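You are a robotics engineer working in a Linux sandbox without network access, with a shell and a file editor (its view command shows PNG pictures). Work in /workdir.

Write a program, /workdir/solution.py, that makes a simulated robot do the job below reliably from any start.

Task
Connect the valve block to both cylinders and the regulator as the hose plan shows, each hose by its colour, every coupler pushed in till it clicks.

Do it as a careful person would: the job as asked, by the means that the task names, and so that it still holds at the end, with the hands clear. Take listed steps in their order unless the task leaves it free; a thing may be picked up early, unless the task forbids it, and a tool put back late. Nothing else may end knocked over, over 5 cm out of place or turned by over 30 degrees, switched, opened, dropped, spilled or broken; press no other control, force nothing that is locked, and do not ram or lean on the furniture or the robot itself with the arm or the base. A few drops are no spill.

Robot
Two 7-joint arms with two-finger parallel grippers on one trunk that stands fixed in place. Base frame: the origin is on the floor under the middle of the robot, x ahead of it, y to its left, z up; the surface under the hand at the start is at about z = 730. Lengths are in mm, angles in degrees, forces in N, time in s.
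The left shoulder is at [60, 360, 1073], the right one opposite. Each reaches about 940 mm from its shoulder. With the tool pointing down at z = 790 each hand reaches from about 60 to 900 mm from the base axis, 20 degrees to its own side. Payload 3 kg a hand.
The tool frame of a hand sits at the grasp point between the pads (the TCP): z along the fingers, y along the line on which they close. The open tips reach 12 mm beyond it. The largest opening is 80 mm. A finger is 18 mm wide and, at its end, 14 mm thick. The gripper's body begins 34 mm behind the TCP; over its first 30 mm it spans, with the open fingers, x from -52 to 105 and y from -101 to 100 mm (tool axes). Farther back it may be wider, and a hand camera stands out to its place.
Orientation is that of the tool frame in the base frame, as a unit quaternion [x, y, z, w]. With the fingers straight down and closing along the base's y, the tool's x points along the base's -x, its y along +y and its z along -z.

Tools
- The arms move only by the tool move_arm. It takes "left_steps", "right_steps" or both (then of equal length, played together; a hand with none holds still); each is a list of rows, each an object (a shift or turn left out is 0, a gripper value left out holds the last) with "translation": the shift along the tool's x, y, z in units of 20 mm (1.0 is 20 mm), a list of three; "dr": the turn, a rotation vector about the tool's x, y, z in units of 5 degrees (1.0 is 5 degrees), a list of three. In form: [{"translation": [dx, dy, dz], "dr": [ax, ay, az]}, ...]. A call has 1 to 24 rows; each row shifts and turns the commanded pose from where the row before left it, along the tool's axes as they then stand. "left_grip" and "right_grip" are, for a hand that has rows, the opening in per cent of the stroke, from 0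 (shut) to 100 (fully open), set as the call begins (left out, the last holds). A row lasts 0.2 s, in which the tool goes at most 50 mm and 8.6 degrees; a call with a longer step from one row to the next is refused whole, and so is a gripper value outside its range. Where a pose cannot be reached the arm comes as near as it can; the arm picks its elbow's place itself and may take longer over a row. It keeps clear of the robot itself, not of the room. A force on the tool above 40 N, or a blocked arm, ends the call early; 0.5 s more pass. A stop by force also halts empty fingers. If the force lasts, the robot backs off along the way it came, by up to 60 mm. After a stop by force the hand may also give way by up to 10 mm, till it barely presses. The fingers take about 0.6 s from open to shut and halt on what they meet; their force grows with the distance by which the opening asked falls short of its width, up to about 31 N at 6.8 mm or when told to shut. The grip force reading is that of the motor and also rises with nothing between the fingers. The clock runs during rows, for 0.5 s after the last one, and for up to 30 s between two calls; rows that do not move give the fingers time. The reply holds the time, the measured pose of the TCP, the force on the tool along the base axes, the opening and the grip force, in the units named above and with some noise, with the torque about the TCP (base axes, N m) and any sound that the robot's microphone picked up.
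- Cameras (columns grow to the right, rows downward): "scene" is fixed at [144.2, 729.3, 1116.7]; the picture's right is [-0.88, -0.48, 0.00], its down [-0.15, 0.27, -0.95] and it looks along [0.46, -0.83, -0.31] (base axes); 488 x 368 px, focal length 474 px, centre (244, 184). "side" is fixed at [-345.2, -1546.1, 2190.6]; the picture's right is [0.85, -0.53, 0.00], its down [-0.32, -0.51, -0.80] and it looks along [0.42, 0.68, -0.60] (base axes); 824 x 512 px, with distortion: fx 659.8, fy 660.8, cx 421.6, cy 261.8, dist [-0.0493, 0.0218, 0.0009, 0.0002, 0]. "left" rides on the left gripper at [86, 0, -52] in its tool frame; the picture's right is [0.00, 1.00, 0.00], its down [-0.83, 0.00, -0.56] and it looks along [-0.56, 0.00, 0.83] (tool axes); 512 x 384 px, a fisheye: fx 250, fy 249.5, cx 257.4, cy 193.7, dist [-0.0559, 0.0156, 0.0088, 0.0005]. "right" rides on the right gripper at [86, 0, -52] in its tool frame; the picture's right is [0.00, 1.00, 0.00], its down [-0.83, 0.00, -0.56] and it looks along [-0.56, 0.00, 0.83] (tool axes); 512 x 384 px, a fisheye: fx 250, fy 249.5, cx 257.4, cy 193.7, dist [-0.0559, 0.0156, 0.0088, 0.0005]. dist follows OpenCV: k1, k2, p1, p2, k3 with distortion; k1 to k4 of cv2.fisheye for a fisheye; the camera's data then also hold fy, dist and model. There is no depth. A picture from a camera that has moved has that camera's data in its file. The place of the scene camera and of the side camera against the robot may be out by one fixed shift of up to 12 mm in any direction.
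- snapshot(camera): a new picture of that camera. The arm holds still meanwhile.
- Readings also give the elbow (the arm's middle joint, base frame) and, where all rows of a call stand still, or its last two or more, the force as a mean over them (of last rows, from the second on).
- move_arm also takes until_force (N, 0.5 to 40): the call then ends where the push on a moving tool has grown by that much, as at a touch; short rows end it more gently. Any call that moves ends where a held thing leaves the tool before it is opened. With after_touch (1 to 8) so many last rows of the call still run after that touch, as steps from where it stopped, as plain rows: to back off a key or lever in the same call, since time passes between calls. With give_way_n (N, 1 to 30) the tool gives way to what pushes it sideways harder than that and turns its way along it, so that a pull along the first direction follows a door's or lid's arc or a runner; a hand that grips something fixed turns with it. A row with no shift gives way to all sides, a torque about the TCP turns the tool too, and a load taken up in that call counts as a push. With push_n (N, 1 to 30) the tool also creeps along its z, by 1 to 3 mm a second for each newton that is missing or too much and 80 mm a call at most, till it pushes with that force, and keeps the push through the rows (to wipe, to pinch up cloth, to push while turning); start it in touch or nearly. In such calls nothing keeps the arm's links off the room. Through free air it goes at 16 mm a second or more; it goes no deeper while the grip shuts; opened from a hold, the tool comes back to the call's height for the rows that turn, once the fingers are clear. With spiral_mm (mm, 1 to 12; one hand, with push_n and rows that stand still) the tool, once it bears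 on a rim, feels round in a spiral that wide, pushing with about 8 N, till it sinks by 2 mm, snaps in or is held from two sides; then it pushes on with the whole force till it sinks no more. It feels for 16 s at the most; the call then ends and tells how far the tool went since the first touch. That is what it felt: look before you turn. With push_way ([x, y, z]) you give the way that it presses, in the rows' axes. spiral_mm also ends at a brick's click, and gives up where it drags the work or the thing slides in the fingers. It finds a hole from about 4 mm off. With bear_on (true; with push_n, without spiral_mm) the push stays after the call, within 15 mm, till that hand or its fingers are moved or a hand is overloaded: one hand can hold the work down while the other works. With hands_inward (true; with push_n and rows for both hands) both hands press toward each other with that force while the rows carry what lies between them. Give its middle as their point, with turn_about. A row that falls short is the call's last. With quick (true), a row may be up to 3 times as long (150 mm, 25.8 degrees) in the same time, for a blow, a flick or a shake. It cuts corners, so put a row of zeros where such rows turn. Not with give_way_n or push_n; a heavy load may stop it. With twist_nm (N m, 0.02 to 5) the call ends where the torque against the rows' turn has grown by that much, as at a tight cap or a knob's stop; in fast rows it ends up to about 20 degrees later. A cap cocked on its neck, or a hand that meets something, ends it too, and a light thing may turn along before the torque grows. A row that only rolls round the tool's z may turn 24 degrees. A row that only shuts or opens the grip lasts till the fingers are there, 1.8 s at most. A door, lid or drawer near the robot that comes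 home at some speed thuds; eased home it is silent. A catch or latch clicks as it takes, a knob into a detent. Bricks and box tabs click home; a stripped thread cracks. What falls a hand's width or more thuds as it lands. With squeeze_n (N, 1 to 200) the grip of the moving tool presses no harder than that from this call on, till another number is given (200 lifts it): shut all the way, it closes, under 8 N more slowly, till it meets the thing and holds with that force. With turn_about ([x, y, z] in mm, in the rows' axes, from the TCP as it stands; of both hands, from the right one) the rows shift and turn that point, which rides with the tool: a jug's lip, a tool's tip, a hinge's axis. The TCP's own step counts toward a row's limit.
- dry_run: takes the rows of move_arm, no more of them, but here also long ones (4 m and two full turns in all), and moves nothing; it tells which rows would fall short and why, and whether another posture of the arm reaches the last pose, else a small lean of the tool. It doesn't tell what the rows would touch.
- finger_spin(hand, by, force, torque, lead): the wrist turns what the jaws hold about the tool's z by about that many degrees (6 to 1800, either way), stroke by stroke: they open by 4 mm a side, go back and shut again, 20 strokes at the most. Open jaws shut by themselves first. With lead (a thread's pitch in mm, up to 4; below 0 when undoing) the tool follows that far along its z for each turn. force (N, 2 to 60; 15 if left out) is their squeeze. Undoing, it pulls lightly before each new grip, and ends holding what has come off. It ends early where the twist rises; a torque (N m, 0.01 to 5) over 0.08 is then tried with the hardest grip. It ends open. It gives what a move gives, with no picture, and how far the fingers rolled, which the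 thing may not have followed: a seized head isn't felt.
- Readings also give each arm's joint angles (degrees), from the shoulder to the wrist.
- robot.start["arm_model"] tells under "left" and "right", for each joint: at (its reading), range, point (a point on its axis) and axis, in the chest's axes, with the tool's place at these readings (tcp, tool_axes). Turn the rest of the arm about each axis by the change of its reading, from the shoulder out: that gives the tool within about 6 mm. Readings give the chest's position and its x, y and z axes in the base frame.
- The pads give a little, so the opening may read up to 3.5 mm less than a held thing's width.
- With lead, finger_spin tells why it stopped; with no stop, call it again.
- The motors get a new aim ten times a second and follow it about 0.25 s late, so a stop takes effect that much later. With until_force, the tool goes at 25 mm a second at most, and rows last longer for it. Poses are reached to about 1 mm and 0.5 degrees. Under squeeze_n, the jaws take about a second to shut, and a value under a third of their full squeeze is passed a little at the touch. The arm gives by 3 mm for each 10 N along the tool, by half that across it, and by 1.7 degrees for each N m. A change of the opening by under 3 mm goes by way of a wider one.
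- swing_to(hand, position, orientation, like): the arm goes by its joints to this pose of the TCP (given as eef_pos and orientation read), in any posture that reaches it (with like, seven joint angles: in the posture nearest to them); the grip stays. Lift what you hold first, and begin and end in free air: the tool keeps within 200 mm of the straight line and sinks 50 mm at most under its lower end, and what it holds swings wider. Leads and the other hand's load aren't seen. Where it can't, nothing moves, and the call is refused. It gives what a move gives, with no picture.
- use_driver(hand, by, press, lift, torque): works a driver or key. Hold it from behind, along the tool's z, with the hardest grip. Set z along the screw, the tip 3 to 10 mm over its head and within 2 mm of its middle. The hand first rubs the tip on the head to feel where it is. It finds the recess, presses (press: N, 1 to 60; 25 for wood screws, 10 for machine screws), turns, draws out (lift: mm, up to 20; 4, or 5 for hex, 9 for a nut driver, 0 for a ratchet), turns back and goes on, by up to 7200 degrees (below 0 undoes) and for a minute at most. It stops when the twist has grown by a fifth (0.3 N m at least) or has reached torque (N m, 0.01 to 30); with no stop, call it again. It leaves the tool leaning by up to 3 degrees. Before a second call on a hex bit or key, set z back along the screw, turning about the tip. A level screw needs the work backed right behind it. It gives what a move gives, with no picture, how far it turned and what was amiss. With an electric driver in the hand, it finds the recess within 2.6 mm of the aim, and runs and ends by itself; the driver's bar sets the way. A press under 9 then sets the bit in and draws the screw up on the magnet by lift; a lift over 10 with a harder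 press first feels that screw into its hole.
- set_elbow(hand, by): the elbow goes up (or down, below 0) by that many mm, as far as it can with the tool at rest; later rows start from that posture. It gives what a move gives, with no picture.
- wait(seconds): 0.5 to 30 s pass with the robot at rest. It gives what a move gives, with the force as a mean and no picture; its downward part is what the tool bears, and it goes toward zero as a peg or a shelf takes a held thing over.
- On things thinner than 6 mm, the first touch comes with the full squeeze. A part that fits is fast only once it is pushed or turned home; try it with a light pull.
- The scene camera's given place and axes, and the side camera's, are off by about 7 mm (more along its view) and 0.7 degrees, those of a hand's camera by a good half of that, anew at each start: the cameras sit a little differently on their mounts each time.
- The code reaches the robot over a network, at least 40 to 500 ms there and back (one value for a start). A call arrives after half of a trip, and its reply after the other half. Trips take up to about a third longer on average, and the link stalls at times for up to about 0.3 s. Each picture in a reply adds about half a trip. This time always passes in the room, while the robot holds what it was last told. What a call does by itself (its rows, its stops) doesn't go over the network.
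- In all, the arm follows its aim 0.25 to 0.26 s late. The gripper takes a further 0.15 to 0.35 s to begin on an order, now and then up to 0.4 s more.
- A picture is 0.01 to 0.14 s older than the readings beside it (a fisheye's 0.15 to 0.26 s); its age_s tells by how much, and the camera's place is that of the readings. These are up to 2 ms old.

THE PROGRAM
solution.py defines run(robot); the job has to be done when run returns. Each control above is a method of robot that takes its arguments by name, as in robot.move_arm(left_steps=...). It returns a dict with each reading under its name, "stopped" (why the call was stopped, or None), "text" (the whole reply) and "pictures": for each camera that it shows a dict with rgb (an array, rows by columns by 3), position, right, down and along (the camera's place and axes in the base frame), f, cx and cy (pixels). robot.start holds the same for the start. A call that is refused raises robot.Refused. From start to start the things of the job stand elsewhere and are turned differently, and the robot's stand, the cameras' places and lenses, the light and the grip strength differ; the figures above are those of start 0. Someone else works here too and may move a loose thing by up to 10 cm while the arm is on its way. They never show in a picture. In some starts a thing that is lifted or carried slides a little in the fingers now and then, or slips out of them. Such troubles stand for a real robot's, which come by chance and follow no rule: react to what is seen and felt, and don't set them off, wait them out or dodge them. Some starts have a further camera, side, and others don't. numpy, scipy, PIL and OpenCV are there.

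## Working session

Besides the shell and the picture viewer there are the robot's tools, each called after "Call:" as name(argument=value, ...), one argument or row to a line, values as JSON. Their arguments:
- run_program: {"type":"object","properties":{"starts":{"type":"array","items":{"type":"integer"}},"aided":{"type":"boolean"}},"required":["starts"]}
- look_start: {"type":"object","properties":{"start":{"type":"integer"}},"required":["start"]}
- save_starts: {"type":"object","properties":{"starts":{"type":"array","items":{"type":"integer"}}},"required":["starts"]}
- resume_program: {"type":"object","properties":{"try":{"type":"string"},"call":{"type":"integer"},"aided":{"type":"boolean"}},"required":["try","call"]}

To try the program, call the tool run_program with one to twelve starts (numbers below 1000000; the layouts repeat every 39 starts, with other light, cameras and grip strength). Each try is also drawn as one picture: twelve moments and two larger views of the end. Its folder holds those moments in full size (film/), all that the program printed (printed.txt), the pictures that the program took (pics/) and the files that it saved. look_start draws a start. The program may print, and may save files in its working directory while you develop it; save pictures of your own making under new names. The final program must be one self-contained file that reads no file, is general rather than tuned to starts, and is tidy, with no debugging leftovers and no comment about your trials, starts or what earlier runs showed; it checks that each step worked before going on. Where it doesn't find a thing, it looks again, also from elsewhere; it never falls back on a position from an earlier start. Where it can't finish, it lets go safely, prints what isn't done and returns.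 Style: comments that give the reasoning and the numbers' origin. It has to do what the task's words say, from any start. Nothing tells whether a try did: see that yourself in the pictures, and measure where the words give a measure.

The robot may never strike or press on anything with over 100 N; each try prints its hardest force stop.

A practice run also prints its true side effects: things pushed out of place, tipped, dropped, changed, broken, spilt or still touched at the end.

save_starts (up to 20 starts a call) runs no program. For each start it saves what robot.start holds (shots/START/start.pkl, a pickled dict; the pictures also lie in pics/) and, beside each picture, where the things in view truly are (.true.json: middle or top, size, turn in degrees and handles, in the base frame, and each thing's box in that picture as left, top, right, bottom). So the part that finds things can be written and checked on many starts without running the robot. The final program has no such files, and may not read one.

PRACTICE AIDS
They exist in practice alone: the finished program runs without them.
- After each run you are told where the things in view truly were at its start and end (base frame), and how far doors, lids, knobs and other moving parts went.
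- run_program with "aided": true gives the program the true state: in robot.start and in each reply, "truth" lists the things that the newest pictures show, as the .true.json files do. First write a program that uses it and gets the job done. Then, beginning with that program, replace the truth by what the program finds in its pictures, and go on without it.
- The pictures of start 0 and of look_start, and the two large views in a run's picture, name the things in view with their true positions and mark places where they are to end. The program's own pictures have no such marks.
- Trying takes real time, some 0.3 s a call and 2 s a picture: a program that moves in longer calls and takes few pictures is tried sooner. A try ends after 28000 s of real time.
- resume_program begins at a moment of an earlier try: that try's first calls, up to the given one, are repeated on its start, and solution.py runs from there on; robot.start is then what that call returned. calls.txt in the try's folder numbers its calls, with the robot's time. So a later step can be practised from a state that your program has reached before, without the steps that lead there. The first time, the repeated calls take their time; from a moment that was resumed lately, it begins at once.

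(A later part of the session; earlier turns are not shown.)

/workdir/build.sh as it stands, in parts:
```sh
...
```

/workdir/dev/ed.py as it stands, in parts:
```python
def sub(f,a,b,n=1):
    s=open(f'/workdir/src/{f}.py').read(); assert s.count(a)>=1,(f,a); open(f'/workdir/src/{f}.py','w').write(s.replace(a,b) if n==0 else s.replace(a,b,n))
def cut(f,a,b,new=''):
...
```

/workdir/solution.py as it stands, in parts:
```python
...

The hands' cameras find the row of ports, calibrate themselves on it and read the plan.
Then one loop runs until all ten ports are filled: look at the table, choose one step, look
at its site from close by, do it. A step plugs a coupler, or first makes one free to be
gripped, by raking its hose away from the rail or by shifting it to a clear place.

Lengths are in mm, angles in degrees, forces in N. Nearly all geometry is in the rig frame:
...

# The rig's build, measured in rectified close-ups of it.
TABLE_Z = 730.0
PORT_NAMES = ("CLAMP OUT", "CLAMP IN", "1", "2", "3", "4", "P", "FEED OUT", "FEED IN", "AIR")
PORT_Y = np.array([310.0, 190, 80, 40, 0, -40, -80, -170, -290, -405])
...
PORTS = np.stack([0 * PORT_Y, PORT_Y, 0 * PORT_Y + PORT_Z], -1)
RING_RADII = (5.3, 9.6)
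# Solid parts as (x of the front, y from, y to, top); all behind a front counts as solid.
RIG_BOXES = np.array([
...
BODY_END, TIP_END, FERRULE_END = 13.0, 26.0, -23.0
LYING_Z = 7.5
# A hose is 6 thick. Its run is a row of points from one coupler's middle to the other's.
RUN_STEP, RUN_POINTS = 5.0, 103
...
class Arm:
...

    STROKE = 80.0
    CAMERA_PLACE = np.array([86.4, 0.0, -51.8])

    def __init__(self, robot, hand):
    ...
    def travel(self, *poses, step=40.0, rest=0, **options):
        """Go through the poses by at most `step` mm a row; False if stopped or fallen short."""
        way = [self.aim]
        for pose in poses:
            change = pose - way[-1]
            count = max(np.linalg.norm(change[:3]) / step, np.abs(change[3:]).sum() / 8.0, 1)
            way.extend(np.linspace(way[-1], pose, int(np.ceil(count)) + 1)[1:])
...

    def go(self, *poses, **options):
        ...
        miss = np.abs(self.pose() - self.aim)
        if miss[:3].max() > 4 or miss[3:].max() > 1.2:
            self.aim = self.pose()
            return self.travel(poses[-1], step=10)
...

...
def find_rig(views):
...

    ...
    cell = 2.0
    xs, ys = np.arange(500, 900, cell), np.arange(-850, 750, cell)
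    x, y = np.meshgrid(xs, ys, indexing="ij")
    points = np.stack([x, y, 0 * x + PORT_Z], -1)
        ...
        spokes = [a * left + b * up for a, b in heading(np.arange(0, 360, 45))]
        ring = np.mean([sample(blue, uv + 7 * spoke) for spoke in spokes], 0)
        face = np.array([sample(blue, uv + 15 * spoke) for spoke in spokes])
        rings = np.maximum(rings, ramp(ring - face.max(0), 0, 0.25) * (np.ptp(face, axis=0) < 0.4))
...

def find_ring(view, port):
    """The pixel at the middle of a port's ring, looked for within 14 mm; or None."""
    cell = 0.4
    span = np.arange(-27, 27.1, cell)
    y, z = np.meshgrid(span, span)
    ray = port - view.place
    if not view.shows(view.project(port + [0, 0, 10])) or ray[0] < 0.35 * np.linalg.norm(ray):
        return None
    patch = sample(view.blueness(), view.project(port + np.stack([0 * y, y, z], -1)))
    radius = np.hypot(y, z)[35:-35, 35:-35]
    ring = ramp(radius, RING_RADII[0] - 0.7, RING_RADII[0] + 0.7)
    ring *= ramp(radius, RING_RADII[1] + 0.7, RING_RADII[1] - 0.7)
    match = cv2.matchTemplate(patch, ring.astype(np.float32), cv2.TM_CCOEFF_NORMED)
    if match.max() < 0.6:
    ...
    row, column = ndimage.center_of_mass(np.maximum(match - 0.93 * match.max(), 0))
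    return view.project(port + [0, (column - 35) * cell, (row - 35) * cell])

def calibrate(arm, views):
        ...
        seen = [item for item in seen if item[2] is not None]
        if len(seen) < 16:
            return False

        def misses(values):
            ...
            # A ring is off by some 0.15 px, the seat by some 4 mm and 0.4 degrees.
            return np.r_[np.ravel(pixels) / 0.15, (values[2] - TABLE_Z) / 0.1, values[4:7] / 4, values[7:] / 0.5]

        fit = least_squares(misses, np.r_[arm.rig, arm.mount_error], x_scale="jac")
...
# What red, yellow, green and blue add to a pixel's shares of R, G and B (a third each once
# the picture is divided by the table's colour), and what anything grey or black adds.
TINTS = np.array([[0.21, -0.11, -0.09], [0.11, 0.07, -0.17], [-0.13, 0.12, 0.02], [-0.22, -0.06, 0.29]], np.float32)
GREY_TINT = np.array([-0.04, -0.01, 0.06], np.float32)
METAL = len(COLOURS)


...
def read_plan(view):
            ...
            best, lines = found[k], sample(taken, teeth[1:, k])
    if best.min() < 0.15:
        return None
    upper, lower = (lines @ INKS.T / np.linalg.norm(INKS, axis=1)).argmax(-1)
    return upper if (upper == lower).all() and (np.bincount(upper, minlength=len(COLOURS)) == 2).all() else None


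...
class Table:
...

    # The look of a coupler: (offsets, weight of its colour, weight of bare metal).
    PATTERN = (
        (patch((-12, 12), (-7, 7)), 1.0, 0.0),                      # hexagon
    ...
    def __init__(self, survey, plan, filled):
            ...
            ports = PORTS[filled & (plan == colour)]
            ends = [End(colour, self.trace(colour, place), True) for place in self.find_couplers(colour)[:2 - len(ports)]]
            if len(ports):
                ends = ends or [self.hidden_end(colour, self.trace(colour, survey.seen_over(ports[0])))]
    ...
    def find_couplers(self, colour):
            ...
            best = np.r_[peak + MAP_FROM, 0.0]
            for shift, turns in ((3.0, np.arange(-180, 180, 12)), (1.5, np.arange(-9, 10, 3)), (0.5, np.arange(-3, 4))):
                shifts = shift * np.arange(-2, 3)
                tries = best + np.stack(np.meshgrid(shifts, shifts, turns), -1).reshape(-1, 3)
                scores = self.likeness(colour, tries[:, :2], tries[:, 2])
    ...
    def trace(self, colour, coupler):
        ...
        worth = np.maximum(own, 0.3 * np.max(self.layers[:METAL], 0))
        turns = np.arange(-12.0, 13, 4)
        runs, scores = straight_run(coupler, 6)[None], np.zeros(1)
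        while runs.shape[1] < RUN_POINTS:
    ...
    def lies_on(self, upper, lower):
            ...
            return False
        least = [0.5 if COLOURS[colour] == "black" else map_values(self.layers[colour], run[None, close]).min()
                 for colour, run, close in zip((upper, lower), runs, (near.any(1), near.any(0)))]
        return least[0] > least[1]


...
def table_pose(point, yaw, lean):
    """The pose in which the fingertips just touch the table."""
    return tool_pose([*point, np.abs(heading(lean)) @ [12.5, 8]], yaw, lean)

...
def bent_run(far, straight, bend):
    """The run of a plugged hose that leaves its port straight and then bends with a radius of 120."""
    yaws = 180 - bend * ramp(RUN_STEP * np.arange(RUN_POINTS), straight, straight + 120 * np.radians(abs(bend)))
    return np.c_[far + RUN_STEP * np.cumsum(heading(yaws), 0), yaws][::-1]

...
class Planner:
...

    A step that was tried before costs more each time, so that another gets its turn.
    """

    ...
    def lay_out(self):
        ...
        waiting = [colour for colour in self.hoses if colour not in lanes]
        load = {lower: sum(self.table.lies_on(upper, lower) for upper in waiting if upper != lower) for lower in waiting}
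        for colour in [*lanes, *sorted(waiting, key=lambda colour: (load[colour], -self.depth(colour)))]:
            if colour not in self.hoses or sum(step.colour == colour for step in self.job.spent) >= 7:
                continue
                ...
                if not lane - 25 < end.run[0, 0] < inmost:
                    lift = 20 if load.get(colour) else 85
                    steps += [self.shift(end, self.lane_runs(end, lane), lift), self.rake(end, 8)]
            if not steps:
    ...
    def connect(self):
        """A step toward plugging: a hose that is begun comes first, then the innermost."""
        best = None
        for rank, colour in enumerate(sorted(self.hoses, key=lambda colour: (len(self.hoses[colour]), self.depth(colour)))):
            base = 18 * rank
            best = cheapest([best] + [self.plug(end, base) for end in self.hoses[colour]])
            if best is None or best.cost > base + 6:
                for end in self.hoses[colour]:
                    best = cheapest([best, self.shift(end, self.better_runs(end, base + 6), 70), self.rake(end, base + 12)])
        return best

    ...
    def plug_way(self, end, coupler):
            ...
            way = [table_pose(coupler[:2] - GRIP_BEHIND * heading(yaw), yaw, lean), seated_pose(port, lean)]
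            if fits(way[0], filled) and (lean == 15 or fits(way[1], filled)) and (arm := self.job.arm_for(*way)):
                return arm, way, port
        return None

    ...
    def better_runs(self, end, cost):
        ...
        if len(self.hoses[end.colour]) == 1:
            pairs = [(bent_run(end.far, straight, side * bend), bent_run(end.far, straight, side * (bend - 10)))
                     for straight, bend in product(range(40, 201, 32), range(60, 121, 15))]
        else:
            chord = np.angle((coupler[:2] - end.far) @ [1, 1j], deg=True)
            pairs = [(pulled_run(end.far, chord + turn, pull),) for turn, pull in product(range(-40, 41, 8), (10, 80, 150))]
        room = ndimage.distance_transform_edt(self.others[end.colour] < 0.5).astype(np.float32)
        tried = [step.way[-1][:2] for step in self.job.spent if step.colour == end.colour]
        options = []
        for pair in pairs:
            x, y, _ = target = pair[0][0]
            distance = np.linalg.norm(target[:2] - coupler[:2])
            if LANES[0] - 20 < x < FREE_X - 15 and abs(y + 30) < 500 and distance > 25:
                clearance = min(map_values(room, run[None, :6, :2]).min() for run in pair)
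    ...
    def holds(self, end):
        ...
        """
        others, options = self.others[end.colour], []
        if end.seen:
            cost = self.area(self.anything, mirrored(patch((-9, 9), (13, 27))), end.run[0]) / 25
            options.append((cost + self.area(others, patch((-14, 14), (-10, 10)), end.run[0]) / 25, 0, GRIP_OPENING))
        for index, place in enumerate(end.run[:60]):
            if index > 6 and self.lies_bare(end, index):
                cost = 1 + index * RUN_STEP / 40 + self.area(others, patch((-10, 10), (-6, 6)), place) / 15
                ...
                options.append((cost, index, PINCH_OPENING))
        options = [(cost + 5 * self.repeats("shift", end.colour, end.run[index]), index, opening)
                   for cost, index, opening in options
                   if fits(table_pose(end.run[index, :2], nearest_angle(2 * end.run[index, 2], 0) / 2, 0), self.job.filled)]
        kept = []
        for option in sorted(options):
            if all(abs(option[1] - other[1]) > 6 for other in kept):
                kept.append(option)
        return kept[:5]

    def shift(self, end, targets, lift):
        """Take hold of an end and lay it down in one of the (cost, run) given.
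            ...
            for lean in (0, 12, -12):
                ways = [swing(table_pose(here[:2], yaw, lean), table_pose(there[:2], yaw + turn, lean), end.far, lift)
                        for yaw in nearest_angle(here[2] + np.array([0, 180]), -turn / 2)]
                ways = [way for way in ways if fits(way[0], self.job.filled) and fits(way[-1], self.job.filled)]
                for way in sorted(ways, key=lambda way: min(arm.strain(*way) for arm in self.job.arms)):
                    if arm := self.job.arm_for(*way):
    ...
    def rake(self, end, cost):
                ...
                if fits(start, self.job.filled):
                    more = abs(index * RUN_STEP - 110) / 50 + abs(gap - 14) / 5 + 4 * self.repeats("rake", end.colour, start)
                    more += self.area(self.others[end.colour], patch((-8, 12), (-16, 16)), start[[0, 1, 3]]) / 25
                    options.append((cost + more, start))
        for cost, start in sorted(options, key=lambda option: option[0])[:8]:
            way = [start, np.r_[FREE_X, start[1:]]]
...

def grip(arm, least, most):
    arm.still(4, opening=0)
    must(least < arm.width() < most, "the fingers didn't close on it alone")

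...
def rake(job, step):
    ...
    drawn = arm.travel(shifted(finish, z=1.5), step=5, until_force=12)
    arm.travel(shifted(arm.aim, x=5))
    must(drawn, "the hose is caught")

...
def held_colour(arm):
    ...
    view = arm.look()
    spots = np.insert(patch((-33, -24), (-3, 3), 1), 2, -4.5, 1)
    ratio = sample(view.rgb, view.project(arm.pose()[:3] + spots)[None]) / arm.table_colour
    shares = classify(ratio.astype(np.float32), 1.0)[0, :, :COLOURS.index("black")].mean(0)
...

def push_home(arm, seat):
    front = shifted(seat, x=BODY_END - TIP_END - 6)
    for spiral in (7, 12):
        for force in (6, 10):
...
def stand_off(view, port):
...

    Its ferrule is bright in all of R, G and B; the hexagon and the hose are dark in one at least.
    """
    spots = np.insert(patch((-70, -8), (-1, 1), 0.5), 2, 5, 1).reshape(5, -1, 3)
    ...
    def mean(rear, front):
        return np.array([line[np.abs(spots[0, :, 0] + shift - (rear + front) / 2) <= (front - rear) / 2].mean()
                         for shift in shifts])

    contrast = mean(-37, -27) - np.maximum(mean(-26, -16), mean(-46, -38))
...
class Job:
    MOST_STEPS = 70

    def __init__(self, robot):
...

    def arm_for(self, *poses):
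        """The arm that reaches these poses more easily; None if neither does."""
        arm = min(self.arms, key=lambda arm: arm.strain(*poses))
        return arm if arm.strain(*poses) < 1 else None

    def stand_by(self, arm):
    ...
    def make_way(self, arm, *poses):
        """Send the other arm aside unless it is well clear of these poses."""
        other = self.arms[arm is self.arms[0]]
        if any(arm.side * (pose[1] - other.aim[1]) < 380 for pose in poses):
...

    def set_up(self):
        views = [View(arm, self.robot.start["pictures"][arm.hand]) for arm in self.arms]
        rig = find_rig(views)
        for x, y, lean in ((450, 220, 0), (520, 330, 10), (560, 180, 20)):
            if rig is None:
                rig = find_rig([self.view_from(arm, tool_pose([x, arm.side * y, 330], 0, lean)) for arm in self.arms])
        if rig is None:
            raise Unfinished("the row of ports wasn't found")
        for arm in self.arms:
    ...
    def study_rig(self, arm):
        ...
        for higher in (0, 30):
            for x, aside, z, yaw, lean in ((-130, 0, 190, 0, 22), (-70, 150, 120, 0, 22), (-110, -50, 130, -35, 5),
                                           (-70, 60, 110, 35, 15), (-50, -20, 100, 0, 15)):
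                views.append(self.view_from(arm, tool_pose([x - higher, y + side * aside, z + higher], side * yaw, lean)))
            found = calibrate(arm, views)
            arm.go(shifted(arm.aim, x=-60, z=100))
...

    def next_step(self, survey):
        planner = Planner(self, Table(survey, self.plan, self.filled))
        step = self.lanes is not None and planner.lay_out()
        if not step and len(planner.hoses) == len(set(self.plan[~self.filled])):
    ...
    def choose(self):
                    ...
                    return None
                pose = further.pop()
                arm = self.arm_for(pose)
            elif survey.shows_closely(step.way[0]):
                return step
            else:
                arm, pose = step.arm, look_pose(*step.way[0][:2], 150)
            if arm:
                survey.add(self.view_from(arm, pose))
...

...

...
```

View /workdir/view/a.png

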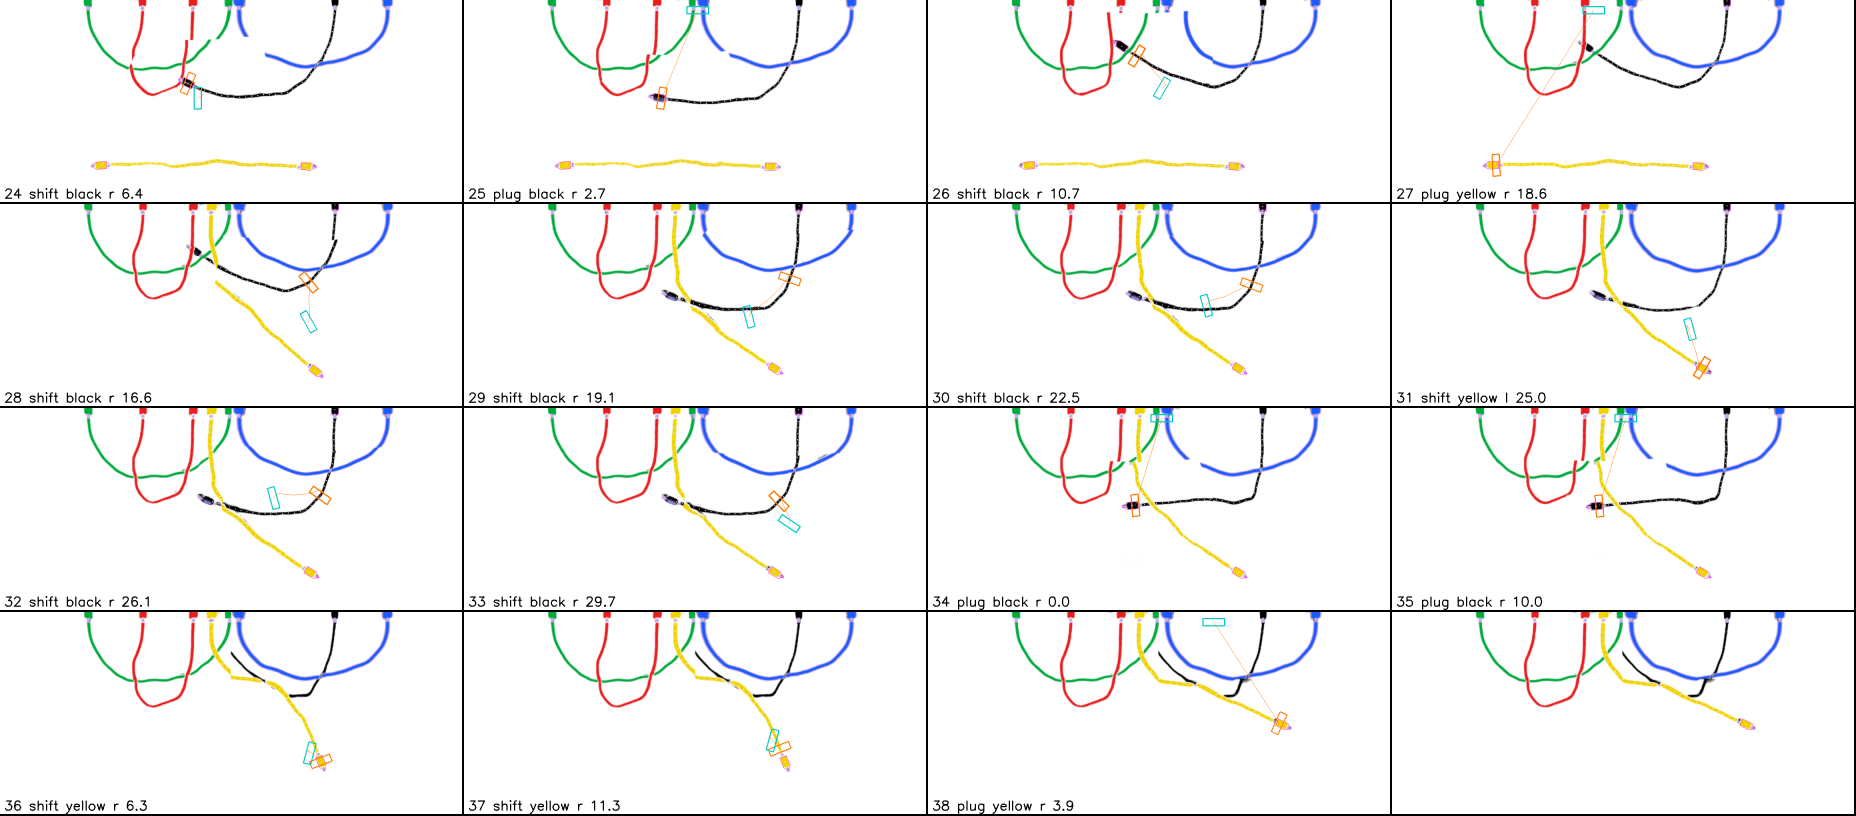

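```bash
cd /workdir && cp -r src old/v3 && cat dev/ed.py && python - <<'EOF'
import re
def sub(f, a, b):
    p = f'/workdir/src/{f}.py'; s = open(p).read()
    assert s.count(a) == 1, (f, a, s.count(a))
    open(p, 'w').write(s.replace(a, b))

# ---- head
sub('a_head', '''The hands' cameras find the row of ports, calibrate themselves on it and read the plan.
Then one loop runs until all ten ports are filled: look at the table, choose one step, look
at its site from close by, do it. A step plugs a coupler, or first makes one free to be
gripped, by raking its hose away from the rail or by shifting it to a clear place.
''', '''1. The hands' cameras find the row of ports, calibrate themselves on it and read the plan.
2. The hoses are taken off their heap and laid out side by side, each in a lane of its own.
   One that lies too near the rail to be gripped is raked out first.
3. Hose by hose, both couplers are picked up and pushed into their ports till they click.
4. Every port is looked at from close by, and a coupler that stands out is pressed again.

Each step is chosen from a new survey of the table and a close look at its site. That checks
the step before it, and takes care of a hose that has slipped or has been moved.
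''')
sub('a_head', '''# The rig's build, measured in rectified close-ups of it.
TABLE_Z = 730.0
PORT_NAMES''', '''TABLE_Z = 730.0     # in the base frame, from the robot's description

# The rig's build, measured in rectified close-ups of it. Its place is found anew each time.
PORT_NAMES''')
sub('a_head', "RING_RADII = (5.3, 9.6)\n", "RING_RADII = (5.3, 9.6)     # of the blue ring round each port\n")
sub('a_head', "LYING_Z = 7.5\n", "LYING_Z = 7.5       # the height of its axis as it lies on a flat\n")

# ---- arm
sub('b_arm', '''    STROKE = 80.0
    CAMERA_PLACE = np.array([86.4, 0.0, -51.8])
''', '''    STROKE = 80.0
    CAMERA_PLACE = np.array([86.4, 0.0, -51.8])     # in the tool frame, by the pictures' data
''')
sub('b_arm', '''        """Go through the poses by at most `step` mm a row; False if stopped or fallen short."""
''', '''        """Go through the poses by at most `step` mm a row; False if stopped or fallen short.

        move_arm takes 24 rows of up to 50 mm and 8.6 degrees, in units of 20 mm and 5 degrees.
        """
''')
sub('b_arm', '''        if miss[:3].max() > 4 or miss[3:].max() > 1.2:
''', '''        if miss[:3].max() > 4 or miss[3:].max() > 1.2:      # more than joint friction explains
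''')

# ---- hands
sub('i_hands', '''    arm.travel(shifted(arm.aim, x=5))
''', '''    arm.travel(shifted(arm.aim, x=5, z=6))      # upward, or the leaning fingertips would dig in
''')

# ---- job
sub('j_job', '''    def arm_for(self, *poses):
        """The arm that reaches these poses more easily; None if neither does."""
        arm = min(self.arms, key=lambda arm: arm.strain(*poses))
        return arm if arm.strain(*poses) < 1 else None
''', '''    def easier_arm(self, *poses):
        return min(self.arms, key=lambda arm: arm.strain(*poses))

    def arm_for(self, *poses):
        """The arm that reaches these poses more easily; None if neither reaches them."""
        arm = self.easier_arm(*poses)
        return arm if arm.strain(*poses) < 1 else None
''')
sub('j_job', '''                pose = further.pop()
                arm = self.arm_for(pose)
            elif survey.shows_closely(step.way[0]):
                return step
            else:
                arm, pose = step.arm, look_pose(*step.way[0][:2], 150)
            if arm:
                survey.add(self.view_from(arm, pose))
''', '''                pose = further.pop()
            elif survey.shows_closely(step.way[0]):
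                return step
            else:
                pose = look_pose(*step.way[0][:2], 150)
            # The hand that is to do the step looks itself, unless that stretches its arm.
            arm = step.arm if step and step.arm.strain(pose) < 0.9 else self.easier_arm(pose)
            survey.add(self.view_from(arm, pose))
''')
sub('j_job', "arm = min(self.arms, key=lambda arm: arm.strain(seat))", "arm = self.easier_arm(seat)")
sub('j_job', '''        job.work()
''', '''        job.work()
        print("All ten couplers are home in their ports.")
''')
EOF
./build.sh final; python -m pyflakes solution.py 2>&1 | head; awk 'length>110{print FILENAME": "FNR": "length}' src/[a-y]*.py
```

```text
def sub(f,a,b,n=1):
    s=open(f'/workdir/src/{f}.py').read(); assert s.count(a)>=1,(f,a); open(f'/workdir/src/{f}.py','w').write(s.replace(a,b) if n==0 else s.replace(a,b,n))
def cut(f,a,b,new=''):
    s=open(f'/workdir/src/{f}.py').read(); i=s.index(a); j=s.index(b,i); open(f'/workdir/src/{f}.py','w').write(s[:i]+new+s[j:])
1223 solution.py
python3.13: No module named pyflakes
src/d_rig.py: 66: 113
src/e_colour.py: 7: 116
src/f_plan.py: 32: 112
src/g_table.py: 100: 122
src/g_table.py: 123: 120
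src/g_table.py: 175: 111
src/h_planner.py: 46: 112
src/h_planner.py: 100: 121
src/h_planner.py: 134: 124
src/h_planner.py: 139: 124
src/h_planner.py: 173: 113
src/h_planner.py: 199: 112
src/h_planner.py: 203: 124
src/h_planner.py: 227: 117
src/h_planner.py: 235: 124
src/h_planner.py: 252: 118
src/h_planner.py: 254: 112
src/h_planner.py: 268: 130
src/h_planner.py: 274: 125
src/h_planner.py: 275: 113
src/i_hands.py: 160: 111
src/j_job.py: 52: 118
src/j_job.py: 71: 115
src/j_job.py: 73: 122
```

```bash
cd /workdir && cp solution.py old/sol_pre_tidy.py && python - <<'EOF'
def sub(f, a, b):
    p = f'/workdir/src/{f}.py'; s = open(p).read()
    assert s.count(a) == 1, (f, a, s.count(a))
    open(p, 'w').write(s.replace(a, b))

# ---- rig
sub('d_rig', '''    xs, ys = np.arange(500, 900, cell), np.arange(-850, 750, cell)
''', '''    xs, ys = np.arange(500, 900, cell), np.arange(-850, 750, cell)      # out to the arms' reach
''')
sub('d_rig', '''        ring = np.mean([sample(blue, uv + 7 * spoke) for spoke in spokes], 0)
''', '''        # 7 from a port's middle is on its ring, 15 is on the face round it.
        ring = np.mean([sample(blue, uv + 7 * spoke) for spoke in spokes], 0)
''')
sub('d_rig', '''    cell = 0.4
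    span = np.arange(-27, 27.1, cell)
''', '''    cell, play = 0.4, 35
    span = np.arange(-27, 27.1, cell)
''')
sub('d_rig', '''    if not view.shows(view.project(port + [0, 0, 10])) or ray[0] < 0.35 * np.linalg.norm(ray):
        return None
    patch = sample(view.blueness(), view.project(port + np.stack([0 * y, y, z], -1)))
    radius = np.hypot(y, z)[35:-35, 35:-35]
''', '''    too_aslant = ray[0] < 0.35 * np.linalg.norm(ray)        # over 70 degrees off the port's axis
    if too_aslant or not view.shows(view.project(port + [0, 0, 10])):
        return None
    face = sample(view.blueness(), view.project(port + np.stack([0 * y, y, z], -1)))
    radius = np.hypot(y, z)[play:-play, play:-play]
''')
sub('d_rig', "cv2.matchTemplate(patch, ", "cv2.matchTemplate(face, ")
sub('d_rig', "(column - 35) * cell, (row - 35) * cell", "(column - play) * cell, (row - play) * cell")
sub('d_rig', '''        if len(seen) < 16:
''', '''        if len(seen) < 16:      # three readings to each of the ten unknowns
''')
sub('d_rig', '''            return np.r_[np.ravel(pixels) / 0.15, (values[2] - TABLE_Z) / 0.1, values[4:7] / 4, values[7:] / 0.5]
''', '''            priors = np.r_[(values[2] - TABLE_Z) / 0.1, values[4:7] / 4, values[7:] / 0.5]
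            return np.r_[np.ravel(pixels) / 0.15, priors]
''')

# ---- colour
sub('e_colour', '''# the picture is divided by the table's colour), and what anything grey or black adds.
TINTS = np.array([[0.21, -0.11, -0.09], [0.11, 0.07, -0.17], [-0.13, 0.12, 0.02], [-0.22, -0.06, 0.29]], np.float32)
''', '''# the picture is divided by the table's colour), and what anything grey or black adds.
# Measured on the couplers; the division takes out each camera's own cast and brightness.
TINTS = np.array([[0.21, -0.11, -0.09], [0.11, 0.07, -0.17],
                  [-0.13, 0.12, 0.02], [-0.22, -0.06, 0.29]], np.float32)
''')

# ---- plan
sub('f_plan', '''    return upper if (upper == lower).all() and (np.bincount(upper, minlength=len(COLOURS)) == 2).all() else None
''', '''    in_pairs = (np.bincount(upper, minlength=len(COLOURS)) == 2).all()
    return upper if in_pairs and (upper == lower).all() else None
''')
sub('f_plan', '''    if best.min() < 0.15:
''', '''    if best.min() < 0.15:       # a tooth lies on bare paper
''')

# ---- table
sub('g_table', '''            ends = [End(colour, self.trace(colour, place), True) for place in self.find_couplers(colour)[:2 - len(ports)]]
''', '''            couplers = self.find_couplers(colour)[:2 - len(ports)]
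            ends = [End(colour, self.trace(colour, coupler), True) for coupler in couplers]
''')
sub('g_table', '''    # The look of a coupler: (offsets, weight of its colour, weight of bare metal).
''', '''    # The look of a coupler: (offsets, weight of its colour, weight of bare metal). A perfect
    # match scores 1.65 and a bare hose about half of that.
''')
sub('g_table', '''            for shift, turns in ((3.0, np.arange(-180, 180, 12)), (1.5, np.arange(-9, 10, 3)), (0.5, np.arange(-3, 4))):
                shifts = shift * np.arange(-2, 3)
                tries''', '''            for shift, turns in ((3.0, range(-180, 180, 12)), (1.5, range(-9, 10, 3)), (0.5, range(-3, 4))):
                shifts = shift * np.arange(-2, 3)
                tries''')
sub('g_table', '''        turns = np.arange(-12.0, 13, 4)
''', '''        turns = np.arange(-12.0, 13, 4)     # a step's turn, down to a bend of 24 mm radius
''')
sub('g_table', '''        least = [0.5 if COLOURS[colour] == "black" else map_values(self.layers[colour], run[None, close]).min()
                 for colour, run, close in zip((upper, lower), runs, (near.any(1), near.any(0)))]
        return least[0] > least[1]
''', '''
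        def least(colour, points):
            return 0.5 if COLOURS[colour] == "black" else map_values(self.layers[colour], points[None]).min()

        return least(upper, runs[0][near.any(1)]) > least(lower, runs[1][near.any(0)])
''')

# ---- planner
sub('h_planner', '''    """The pose in which the fingertips just touch the table."""
''', '''    """The pose in which the fingertips (12.5 beyond the TCP, 16 wide) just touch the table."""
''')
sub('h_planner', '''    yaws = 180 - bend * ramp(RUN_STEP * np.arange(RUN_POINTS), straight, straight + 120 * np.radians(abs(bend)))
''', '''    arc = 120 * np.radians(abs(bend))
    yaws = 180 - bend * ramp(RUN_STEP * np.arange(RUN_POINTS), straight, straight + arc)
''')
sub('h_planner', '''    A step that was tried before costs more each time, so that another gets its turn.
''', '''    Costs only rank the steps: a clean plug is 0, a shift or rake starts at 6 to 12, and turning
    to another hose at 18. Anything under the fingers adds 1 for some 10 to 25 square mm.
    A step that was tried before costs more each time, so that another gets its turn.
''')
sub('h_planner', '''        load = {lower: sum(self.table.lies_on(upper, lower) for upper in waiting if upper != lower) for lower in waiting}
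''', '''        load = {lower: sum(self.table.lies_on(upper, lower) for upper in waiting if upper != lower)
                for lower in waiting}
''')
sub('h_planner', '''                    lift = 20 if load.get(colour) else 85
''', '''                    lift = 20 if load.get(colour) else 85       # slide out from under a load
''')
sub('h_planner', '''        best = None
        for rank, colour in enumerate(sorted(self.hoses, key=lambda colour: (len(self.hoses[colour]), self.depth(colour)))):
            base = 18 * rank
''', '''        best = None
        order = sorted(self.hoses, key=lambda colour: (len(self.hoses[colour]), self.depth(colour)))
        for rank, colour in enumerate(order):
            base = 18 * rank
''')
sub('h_planner', '''                    best = cheapest([best, self.shift(end, self.better_runs(end, base + 6), 70), self.rake(end, base + 12)])
''', '''                    targets = self.better_runs(end, base + 6)
                    best = cheapest([best, self.shift(end, targets, 70), self.rake(end, base + 12)])
''')
sub('h_planner', '''            if fits(way[0], filled) and (lean == 15 or fits(way[1], filled)) and (arm := self.job.arm_for(*way)):
                return arm, way, port
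''', '''            clear = fits(way[0], filled) and (lean == 15 or fits(way[1], filled))
            if clear and (arm := self.job.arm_for(*way)):
                return arm, way, port
''')
sub('h_planner', '''            pairs = [(bent_run(end.far, straight, side * bend), bent_run(end.far, straight, side * (bend - 10)))
''', '''            pairs = [[bent_run(end.far, straight, side * (bend - spring)) for spring in (0, 10)]
''')
sub('h_planner', '''            pairs = [(pulled_run(end.far, chord + turn, pull),) for turn, pull in product(range(-40, 41, 8), (10, 80, 150))]
''', '''            pairs = [[pulled_run(end.far, chord + turn, pull)]
                     for turn, pull in product(range(-40, 41, 8), (10, 80, 150))]
''')
sub('h_planner', '''            options.append((cost + self.area(others, patch((-14, 14), (-10, 10)), end.run[0]) / 25, 0, GRIP_OPENING))
''', '''            cost += self.area(others, patch((-14, 14), (-10, 10)), end.run[0]) / 25
            options.append((cost, 0, GRIP_OPENING))
''')
sub('h_planner', '''        options = [(cost + 5 * self.repeats("shift", end.colour, end.run[index]), index, opening)
                   for cost, index, opening in options
                   if fits(table_pose(end.run[index, :2], nearest_angle(2 * end.run[index, 2], 0) / 2, 0), self.job.filled)]
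        kept = []
        for option in sorted(options):
            if all(abs(option[1] - other[1]) > 6 for other in kept):
                kept.append(option)
        return kept[:5]
''', '''        options = [(cost + 5 * self.repeats("shift", end.colour, end.run[index]), index, opening)
                   for cost, index, opening in options]
        kept = []
        for cost, index, opening in sorted(options):
            x, y, yaw = end.run[index]
            pose = table_pose([x, y], nearest_angle(2 * yaw, 0) / 2, 0)     # the camera away from the rig
            if all(abs(index - other[1]) > 6 for other in kept) and fits(pose, self.job.filled):
                kept.append((cost, index, opening))
        return kept[:5]
''')
sub('h_planner', '''                ways = [swing(table_pose(here[:2], yaw, lean), table_pose(there[:2], yaw + turn, lean), end.far, lift)
                        for yaw in nearest_angle(here[2] + np.array([0, 180]), -turn / 2)]
                ways = [way for way in ways if fits(way[0], self.job.filled) and fits(way[-1], self.job.filled)]
''', '''                ways = []
                for yaw in nearest_angle(here[2] + np.array([0, 180]), -turn / 2):
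                    start, finish = table_pose(here[:2], yaw, lean), table_pose(there[:2], yaw + turn, lean)
                    if fits(start, self.job.filled) and fits(finish, self.job.filled):
                        ways.append(swing(start, finish, end.far, lift))
''')
sub('h_planner', '''        options = []
        for index, (x, y, yaw) in enumerate(end.run[:60]):
            if index < 10 or min(x, end.run[0, 0]) < FREE_X + 20 or abs(heading(yaw)[0]) > 0.75 or not self.lies_bare(end, index):
                continue
''', '''        others, options = self.others[end.colour], []
        for index, (x, y, yaw) in enumerate(end.run[:60]):
            along_rail = min(x, end.run[0, 0]) >= FREE_X + 20 and abs(heading(yaw)[0]) <= 0.75
            if index < 10 or not along_rail or not self.lies_bare(end, index):
                continue
''')
sub('h_planner', '''                    more = abs(index * RUN_STEP - 110) / 50 + abs(gap - 14) / 5 + 4 * self.repeats("rake", end.colour, start)
                    more += self.area(self.others[end.colour], patch((-8, 12), (-16, 16)), start[[0, 1, 3]]) / 25
''', '''                    more = abs(index * RUN_STEP - 110) / 50 + abs(gap - 14) / 5
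                    more += self.area(others, patch((-8, 12), (-16, 16)), start[[0, 1, 3]]) / 25
                    more += 4 * self.repeats("rake", end.colour, start)
''')

# ---- hands
sub('i_hands', '''def grip(arm, least, most):
''', '''def grip(arm, least, most):
    """Shut the fingers and check their width: a coupler reads about 15.8, a hose about 4.6."""
''')
sub('i_hands', '''def push_home(arm, seat):
''', '''def push_home(arm, seat):
    """Bring the tip to 6 mm before its port and press; then once more with a wider search."""
''')
sub('i_hands', '''    spots = np.insert(patch((-33, -24), (-3, 3), 1), 2, -4.5, 1)
''', '''    spots = np.insert(patch((-33, -24), (-3, 3), 1), 2, -4.5, 1)        # from the TCP
''')
sub('i_hands', '''    Its ferrule is bright in all of R, G and B; the hexagon and the hose are dark in one at least.
''', '''    Its ferrule, 27 to 37 before the port when home, is bright in all of R, G and B; the hexagon
    and the hose on either side are dark in one at least.
''')
sub('i_hands', '''        return np.array([line[np.abs(spots[0, :, 0] + shift - (rear + front) / 2) <= (front - rear) / 2].mean()
                         for shift in shifts])
''', '''        offsets = spots[0, :, 0] - (rear + front) / 2
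        return np.array([line[np.abs(offsets + shift) <= (front - rear) / 2].mean() for shift in shifts])
''')

# ---- job
sub('j_job', '''    MOST_STEPS = 70
''', '''    """The two arms, what is known of the rig, and the order of the work."""

    MOST_STEPS = 70     # nearly three times the 25 steps that five hoses take
''')
sub('j_job', '''        """Send the other arm aside unless it is well clear of these poses."""
''', '''        """Send the other arm aside unless it is well clear of these poses (a gripper is 202 wide)."""
''')
sub('j_job', '''    def set_up(self):
        views''', '''    def set_up(self):
        """Find the rig, looking again from elsewhere if need be, and let each hand study it."""
        views''')
sub('j_job', '''                rig = find_rig([self.view_from(arm, tool_pose([x, arm.side * y, 330], 0, lean)) for arm in self.arms])
''', '''                rig = find_rig([self.view_from(arm, tool_pose([x, arm.side * y, 330], 0, lean))
                                for arm in self.arms])
''')
sub('j_job', '''            for x, aside, z, yaw, lean in ((-130, 0, 190, 0, 22), (-70, 150, 120, 0, 22), (-110, -50, 130, -35, 5),
                                           (-70, 60, 110, 35, 15), (-50, -20, 100, 0, 15)):
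                views.append(self.view_from(arm, tool_pose([x - higher, y + side * aside, z + higher], side * yaw, lean)))
''', '''            for x, aside, z, yaw, lean in self.STUDY_POSES:
                pose = tool_pose([x - higher, y + side * aside, z + higher], side * yaw, lean)
                views.append(self.view_from(arm, pose))
''')
sub('j_job', '''that five hoses take
''', '''that five hoses take
    # (x, outward, z, yaw, lean): unlike enough to tell the camera's seat from the rig's place.
    STUDY_POSES = ((-130, 0, 190, 0, 22), (-70, 150, 120, 0, 22), (-110, -50, 130, -35, 5),
                   (-70, 60, 110, 35, 15), (-50, -20, 100, 0, 15))
''')
sub('j_job', '''    def next_step(self, survey):
''', '''    def next_step(self, survey):
        """The best step by this survey. Plugging begins once all hoses are seen and laid out."""
''')
sub('j_job', '''    def do(self, step):
''', '''    def do(self, step):
        """Carry out a step; whatever comes of it, the hand ends open and above the table."""
''')
sub('j_job', '''    def work(self):
''', '''    def work(self):
        """Do steps till none is left, then check all ports, and go on if one turns out empty."""
''')
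EOF
./build.sh final; awk 'length>110{print FILENAME": "FNR": "length}' src/[a-y]*.py
python - <<'EOF'
import ast, re, collections
s = open('/workdir/solution.py').read()
t = ast.parse(s)
names = collections.Counter(re.findall(r'[A-Za-z_]\w*', re.sub(r'""".*?"""|#.*', '', s, flags=re.S & 0)))
defs = set()
for n in ast.walk(t):
    if isinstance(n, (ast.FunctionDef, ast.ClassDef)): defs.add(n.name)
    if isinstance(n, ast.Name) and isinstance(n.ctx, ast.Store): defs.add(n.id)
    if isinstance(n, ast.Attribute) and isinstance(n.ctx, ast.Store): defs.add(n.attr)
    if isinstance(n, ast.alias): defs.add(n.asname or n.name)
    if isinstance(n, ast.arg): defs.add(n.arg)
print([d for d in defs if names[d] < 2])
EOF
cat dev/lib.py; grep -o "w [0-9.]* " runs/017_start40/detail.txt | sort | uniq -c | sort -k3 -n | awk '$3<19' | tr '\n' ';'
```

```text
1260 solution.py
['camera_axes']
import pickle, sys, glob, numpy as np
sys.path.insert(0,'/workdir')
src=''.join(open(f).read() for f in sorted(glob.glob('/workdir/src/[a-y]_*.py')))
open('/workdir/dev/sol.py','w').write(src)
from dev.sol import *
class FakeRobot:
    def __init__(s,start): s.start=start
    class Refused(Exception): pass
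def load(run):
    d=pickle.load(open(f'/workdir/runs/{run}/log.pkl','rb'))
    rb=FakeRobot(d['start']); arms={h:Arm(rb,h) for h in HANDS}
    for h,a in arms.items():
        a.mount_error=d['cal'][h][1]; a.set_rig(d['cal'][h][0])
    return d,arms
PAL=np.array([[230,30,30],[240,210,0],[0,170,60],[30,90,255],[0,0,0],[200,170,230]],np.float32)
def draw(T,extra=None):
    L=np.dstack(T.layers); im=np.clip(255*(1-L.sum(-1,keepdims=True)),0,255)+L@PAL
    im=np.ascontiguousarray(np.clip(im,0,255).astype(np.uint8))
    px=lambda p:(np.round((np.asarray(p)-MAP_FROM)[...,::-1])).astype(np.int32)
    for e in T.ends:
        cv2.polylines(im,[px(laid(np.array([[-13,-9],[13,-9],[26,0],[13,9],[-13,9]]),e.point,e.yaw))],True,(255,0,255),1)
        for p in e.run[::2]: cv2.circle(im,tuple(px(p[:2]).tolist()),1,(255,255,255) ,-1)
        cv2.circle(im,tuple(px(e.run[-1,:2]).tolist()),5,(255,120,0),1)
    if extra: extra(im,px)
    return im[::-1,::-1]
def truth_ends(a,truth):
    out=[]
    for x in truth or []:
        if 'coupler' in x['name']:
            c=(x['centre']-a.rig[:3])@a.rig_axes; yaw=x['yaw']+90-a.rig[3]
            out.append((COLOURS.index(x['name'].split()[0]),c[:2]-1.5*heading(yaw),yaw,c[2]))
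    return out
def compare(a,T,truth,near=None):
    res=[]
    for c,p,yaw,z in truth_ends(a,truth):
        if near is not None and np.linalg.norm(p-near)>100: continue
        es=[e for e in T.ends if e.colour==c and np.linalg.norm(e.point-p)<25]
        if not es: res.append((c,np.nan,np.nan,np.nan,0,z)); continue
        e=es[0]; d=e.point-p
        res.append((c,d@heading(yaw),d@heading(yaw+90),nearest_angle(e.yaw-yaw,0),e.score,z))
    return res
def view_of(arms,e):
    pic=dict(e['pic']); pic['rgb']=cv2.imdecode(pic['rgb'],1)[...,::-1] if pic['rgb'].ndim<3 else pic['rgb']
    return View(arms[e['hand']],pic)
def job_of(d,arms):
    job=Job(FakeRobot(d['start'])); job.arms=[arms[h] for h in HANDS]; job.plan=d['plan']; return job
def survey_of(d,arms,n,k=99):
    es=[e for e in d['log'] if e['n']==n and e['pose'][4]<-15][:k]
    S=Survey()
    for e in es: S.add(view_of(arms,e))
    return S,es
     21 w 0.0 ;     14 w 0.2 ;     20 w 1 ;      5 w 2 ;     10 w 3 ;     14 w 4 ;      4 w 4.8 ;      5 w 5.0 ;      3 w 5.4 ;      1 w 5.5 ;      9 w 6 ;      1 w 11.4 ;      1 w 12 ;      4 w 15.1 ;      8 w 15.3 ;      8 w 15.4 ;      9 w 15.5 ;     16 w 15.6 ;      7 w 15.7 ;     12 w 15.8 ;      7 w 15.9 ;      1 w 16 ;      3 w 16.0 ;      4 w 17.5 ;      5 w 18.1 ;      6 w 18.4 ;      5 w 18.6 ;      5 w 18.8 ;
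```

```bash
cd /workdir && python - <<'EOF'
import sys; sys.path.insert(0,'dev')
from ed import sub
sub('b_arm', "        self.camera_axes = axes.T @ picture_axes(picture)\n", "")
sub('g_table', "match scores 1.65 and a bare hose about half of that.", "match scores 1.65, a bare hose about 0.5.")
sub('i_hands', "a coupler reads about 15.8, a hose about 4.6.", "a coupler reads about 15.6, a hose about 5.")
EOF
./build.sh final; cat > dev/equiv.py <<'EOF'
import importlib.util, pickle, sys, numpy as np, cv2
def mod(name, path):
    sp=importlib.util.spec_from_file_location(name,path); m=importlib.util.module_from_spec(sp); sys.modules[name]=m; sp.loader.exec_module(m); return m
A,B=mod('A',sys.argv[1]),mod('B',sys.argv[2])
class R:
    def __init__(s,st): s.start=st
def plan(m,d,n):
    job=m.Job(R(d['start'])); job.plan=d['plan']; arms={a.hand:a for a in job.arms}
    for h,a in arms.items(): a.mount_error=d['cal'][h][1]; a.set_rig(d['cal'][h][0])
    es=[e for e in d['log'] if e['n']==n and e['pose'][4]<-15][:5]
    if len(es)<4: return None
    S=m.Survey()
    for e in es:
        pic=dict(e['pic']); pic['rgb']=cv2.imdecode(pic['rgb'],1)[...,::-1]; S.add(m.View(arms[e['hand']],pic))
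    job.filled=es[0]['filled'].copy(); job.lanes=None if es[0]['lanes'] is None else dict(es[0]['lanes'])
    s=job.next_step(S)
    return s and (s.kind,int(s.colour),s.arm.hand,round(float(s.cost),3),np.round(s.way,2).tolist())
for run in sys.argv[3:]:
    d=pickle.load(open(f'/workdir/runs/{run}/log.pkl','rb')); bad=0; N=max(e['n'] for e in d['log'])
    for n in range(N):
        a,b=plan(A,d,n),plan(B,d,n)
        if a!=b: bad+=1; print(run,n,a,b)
    print(run,N,'differences',bad)
EOF
nproc; for r in 018_start8 018_start9 017_start37; do python dev/equiv.py old/sol_pre_tidy.py solution.py $r & done; wait
```

```text
1259 solution.py
2
017_start37 25 differences 0
018_start9 29 differences 0
018_start8 39 differences 0
```

```bash
cd /workdir && ./build.sh && grep -n "^INJECT" solution.py
```

```text
1347 solution.py
1334:INJECT = False
```

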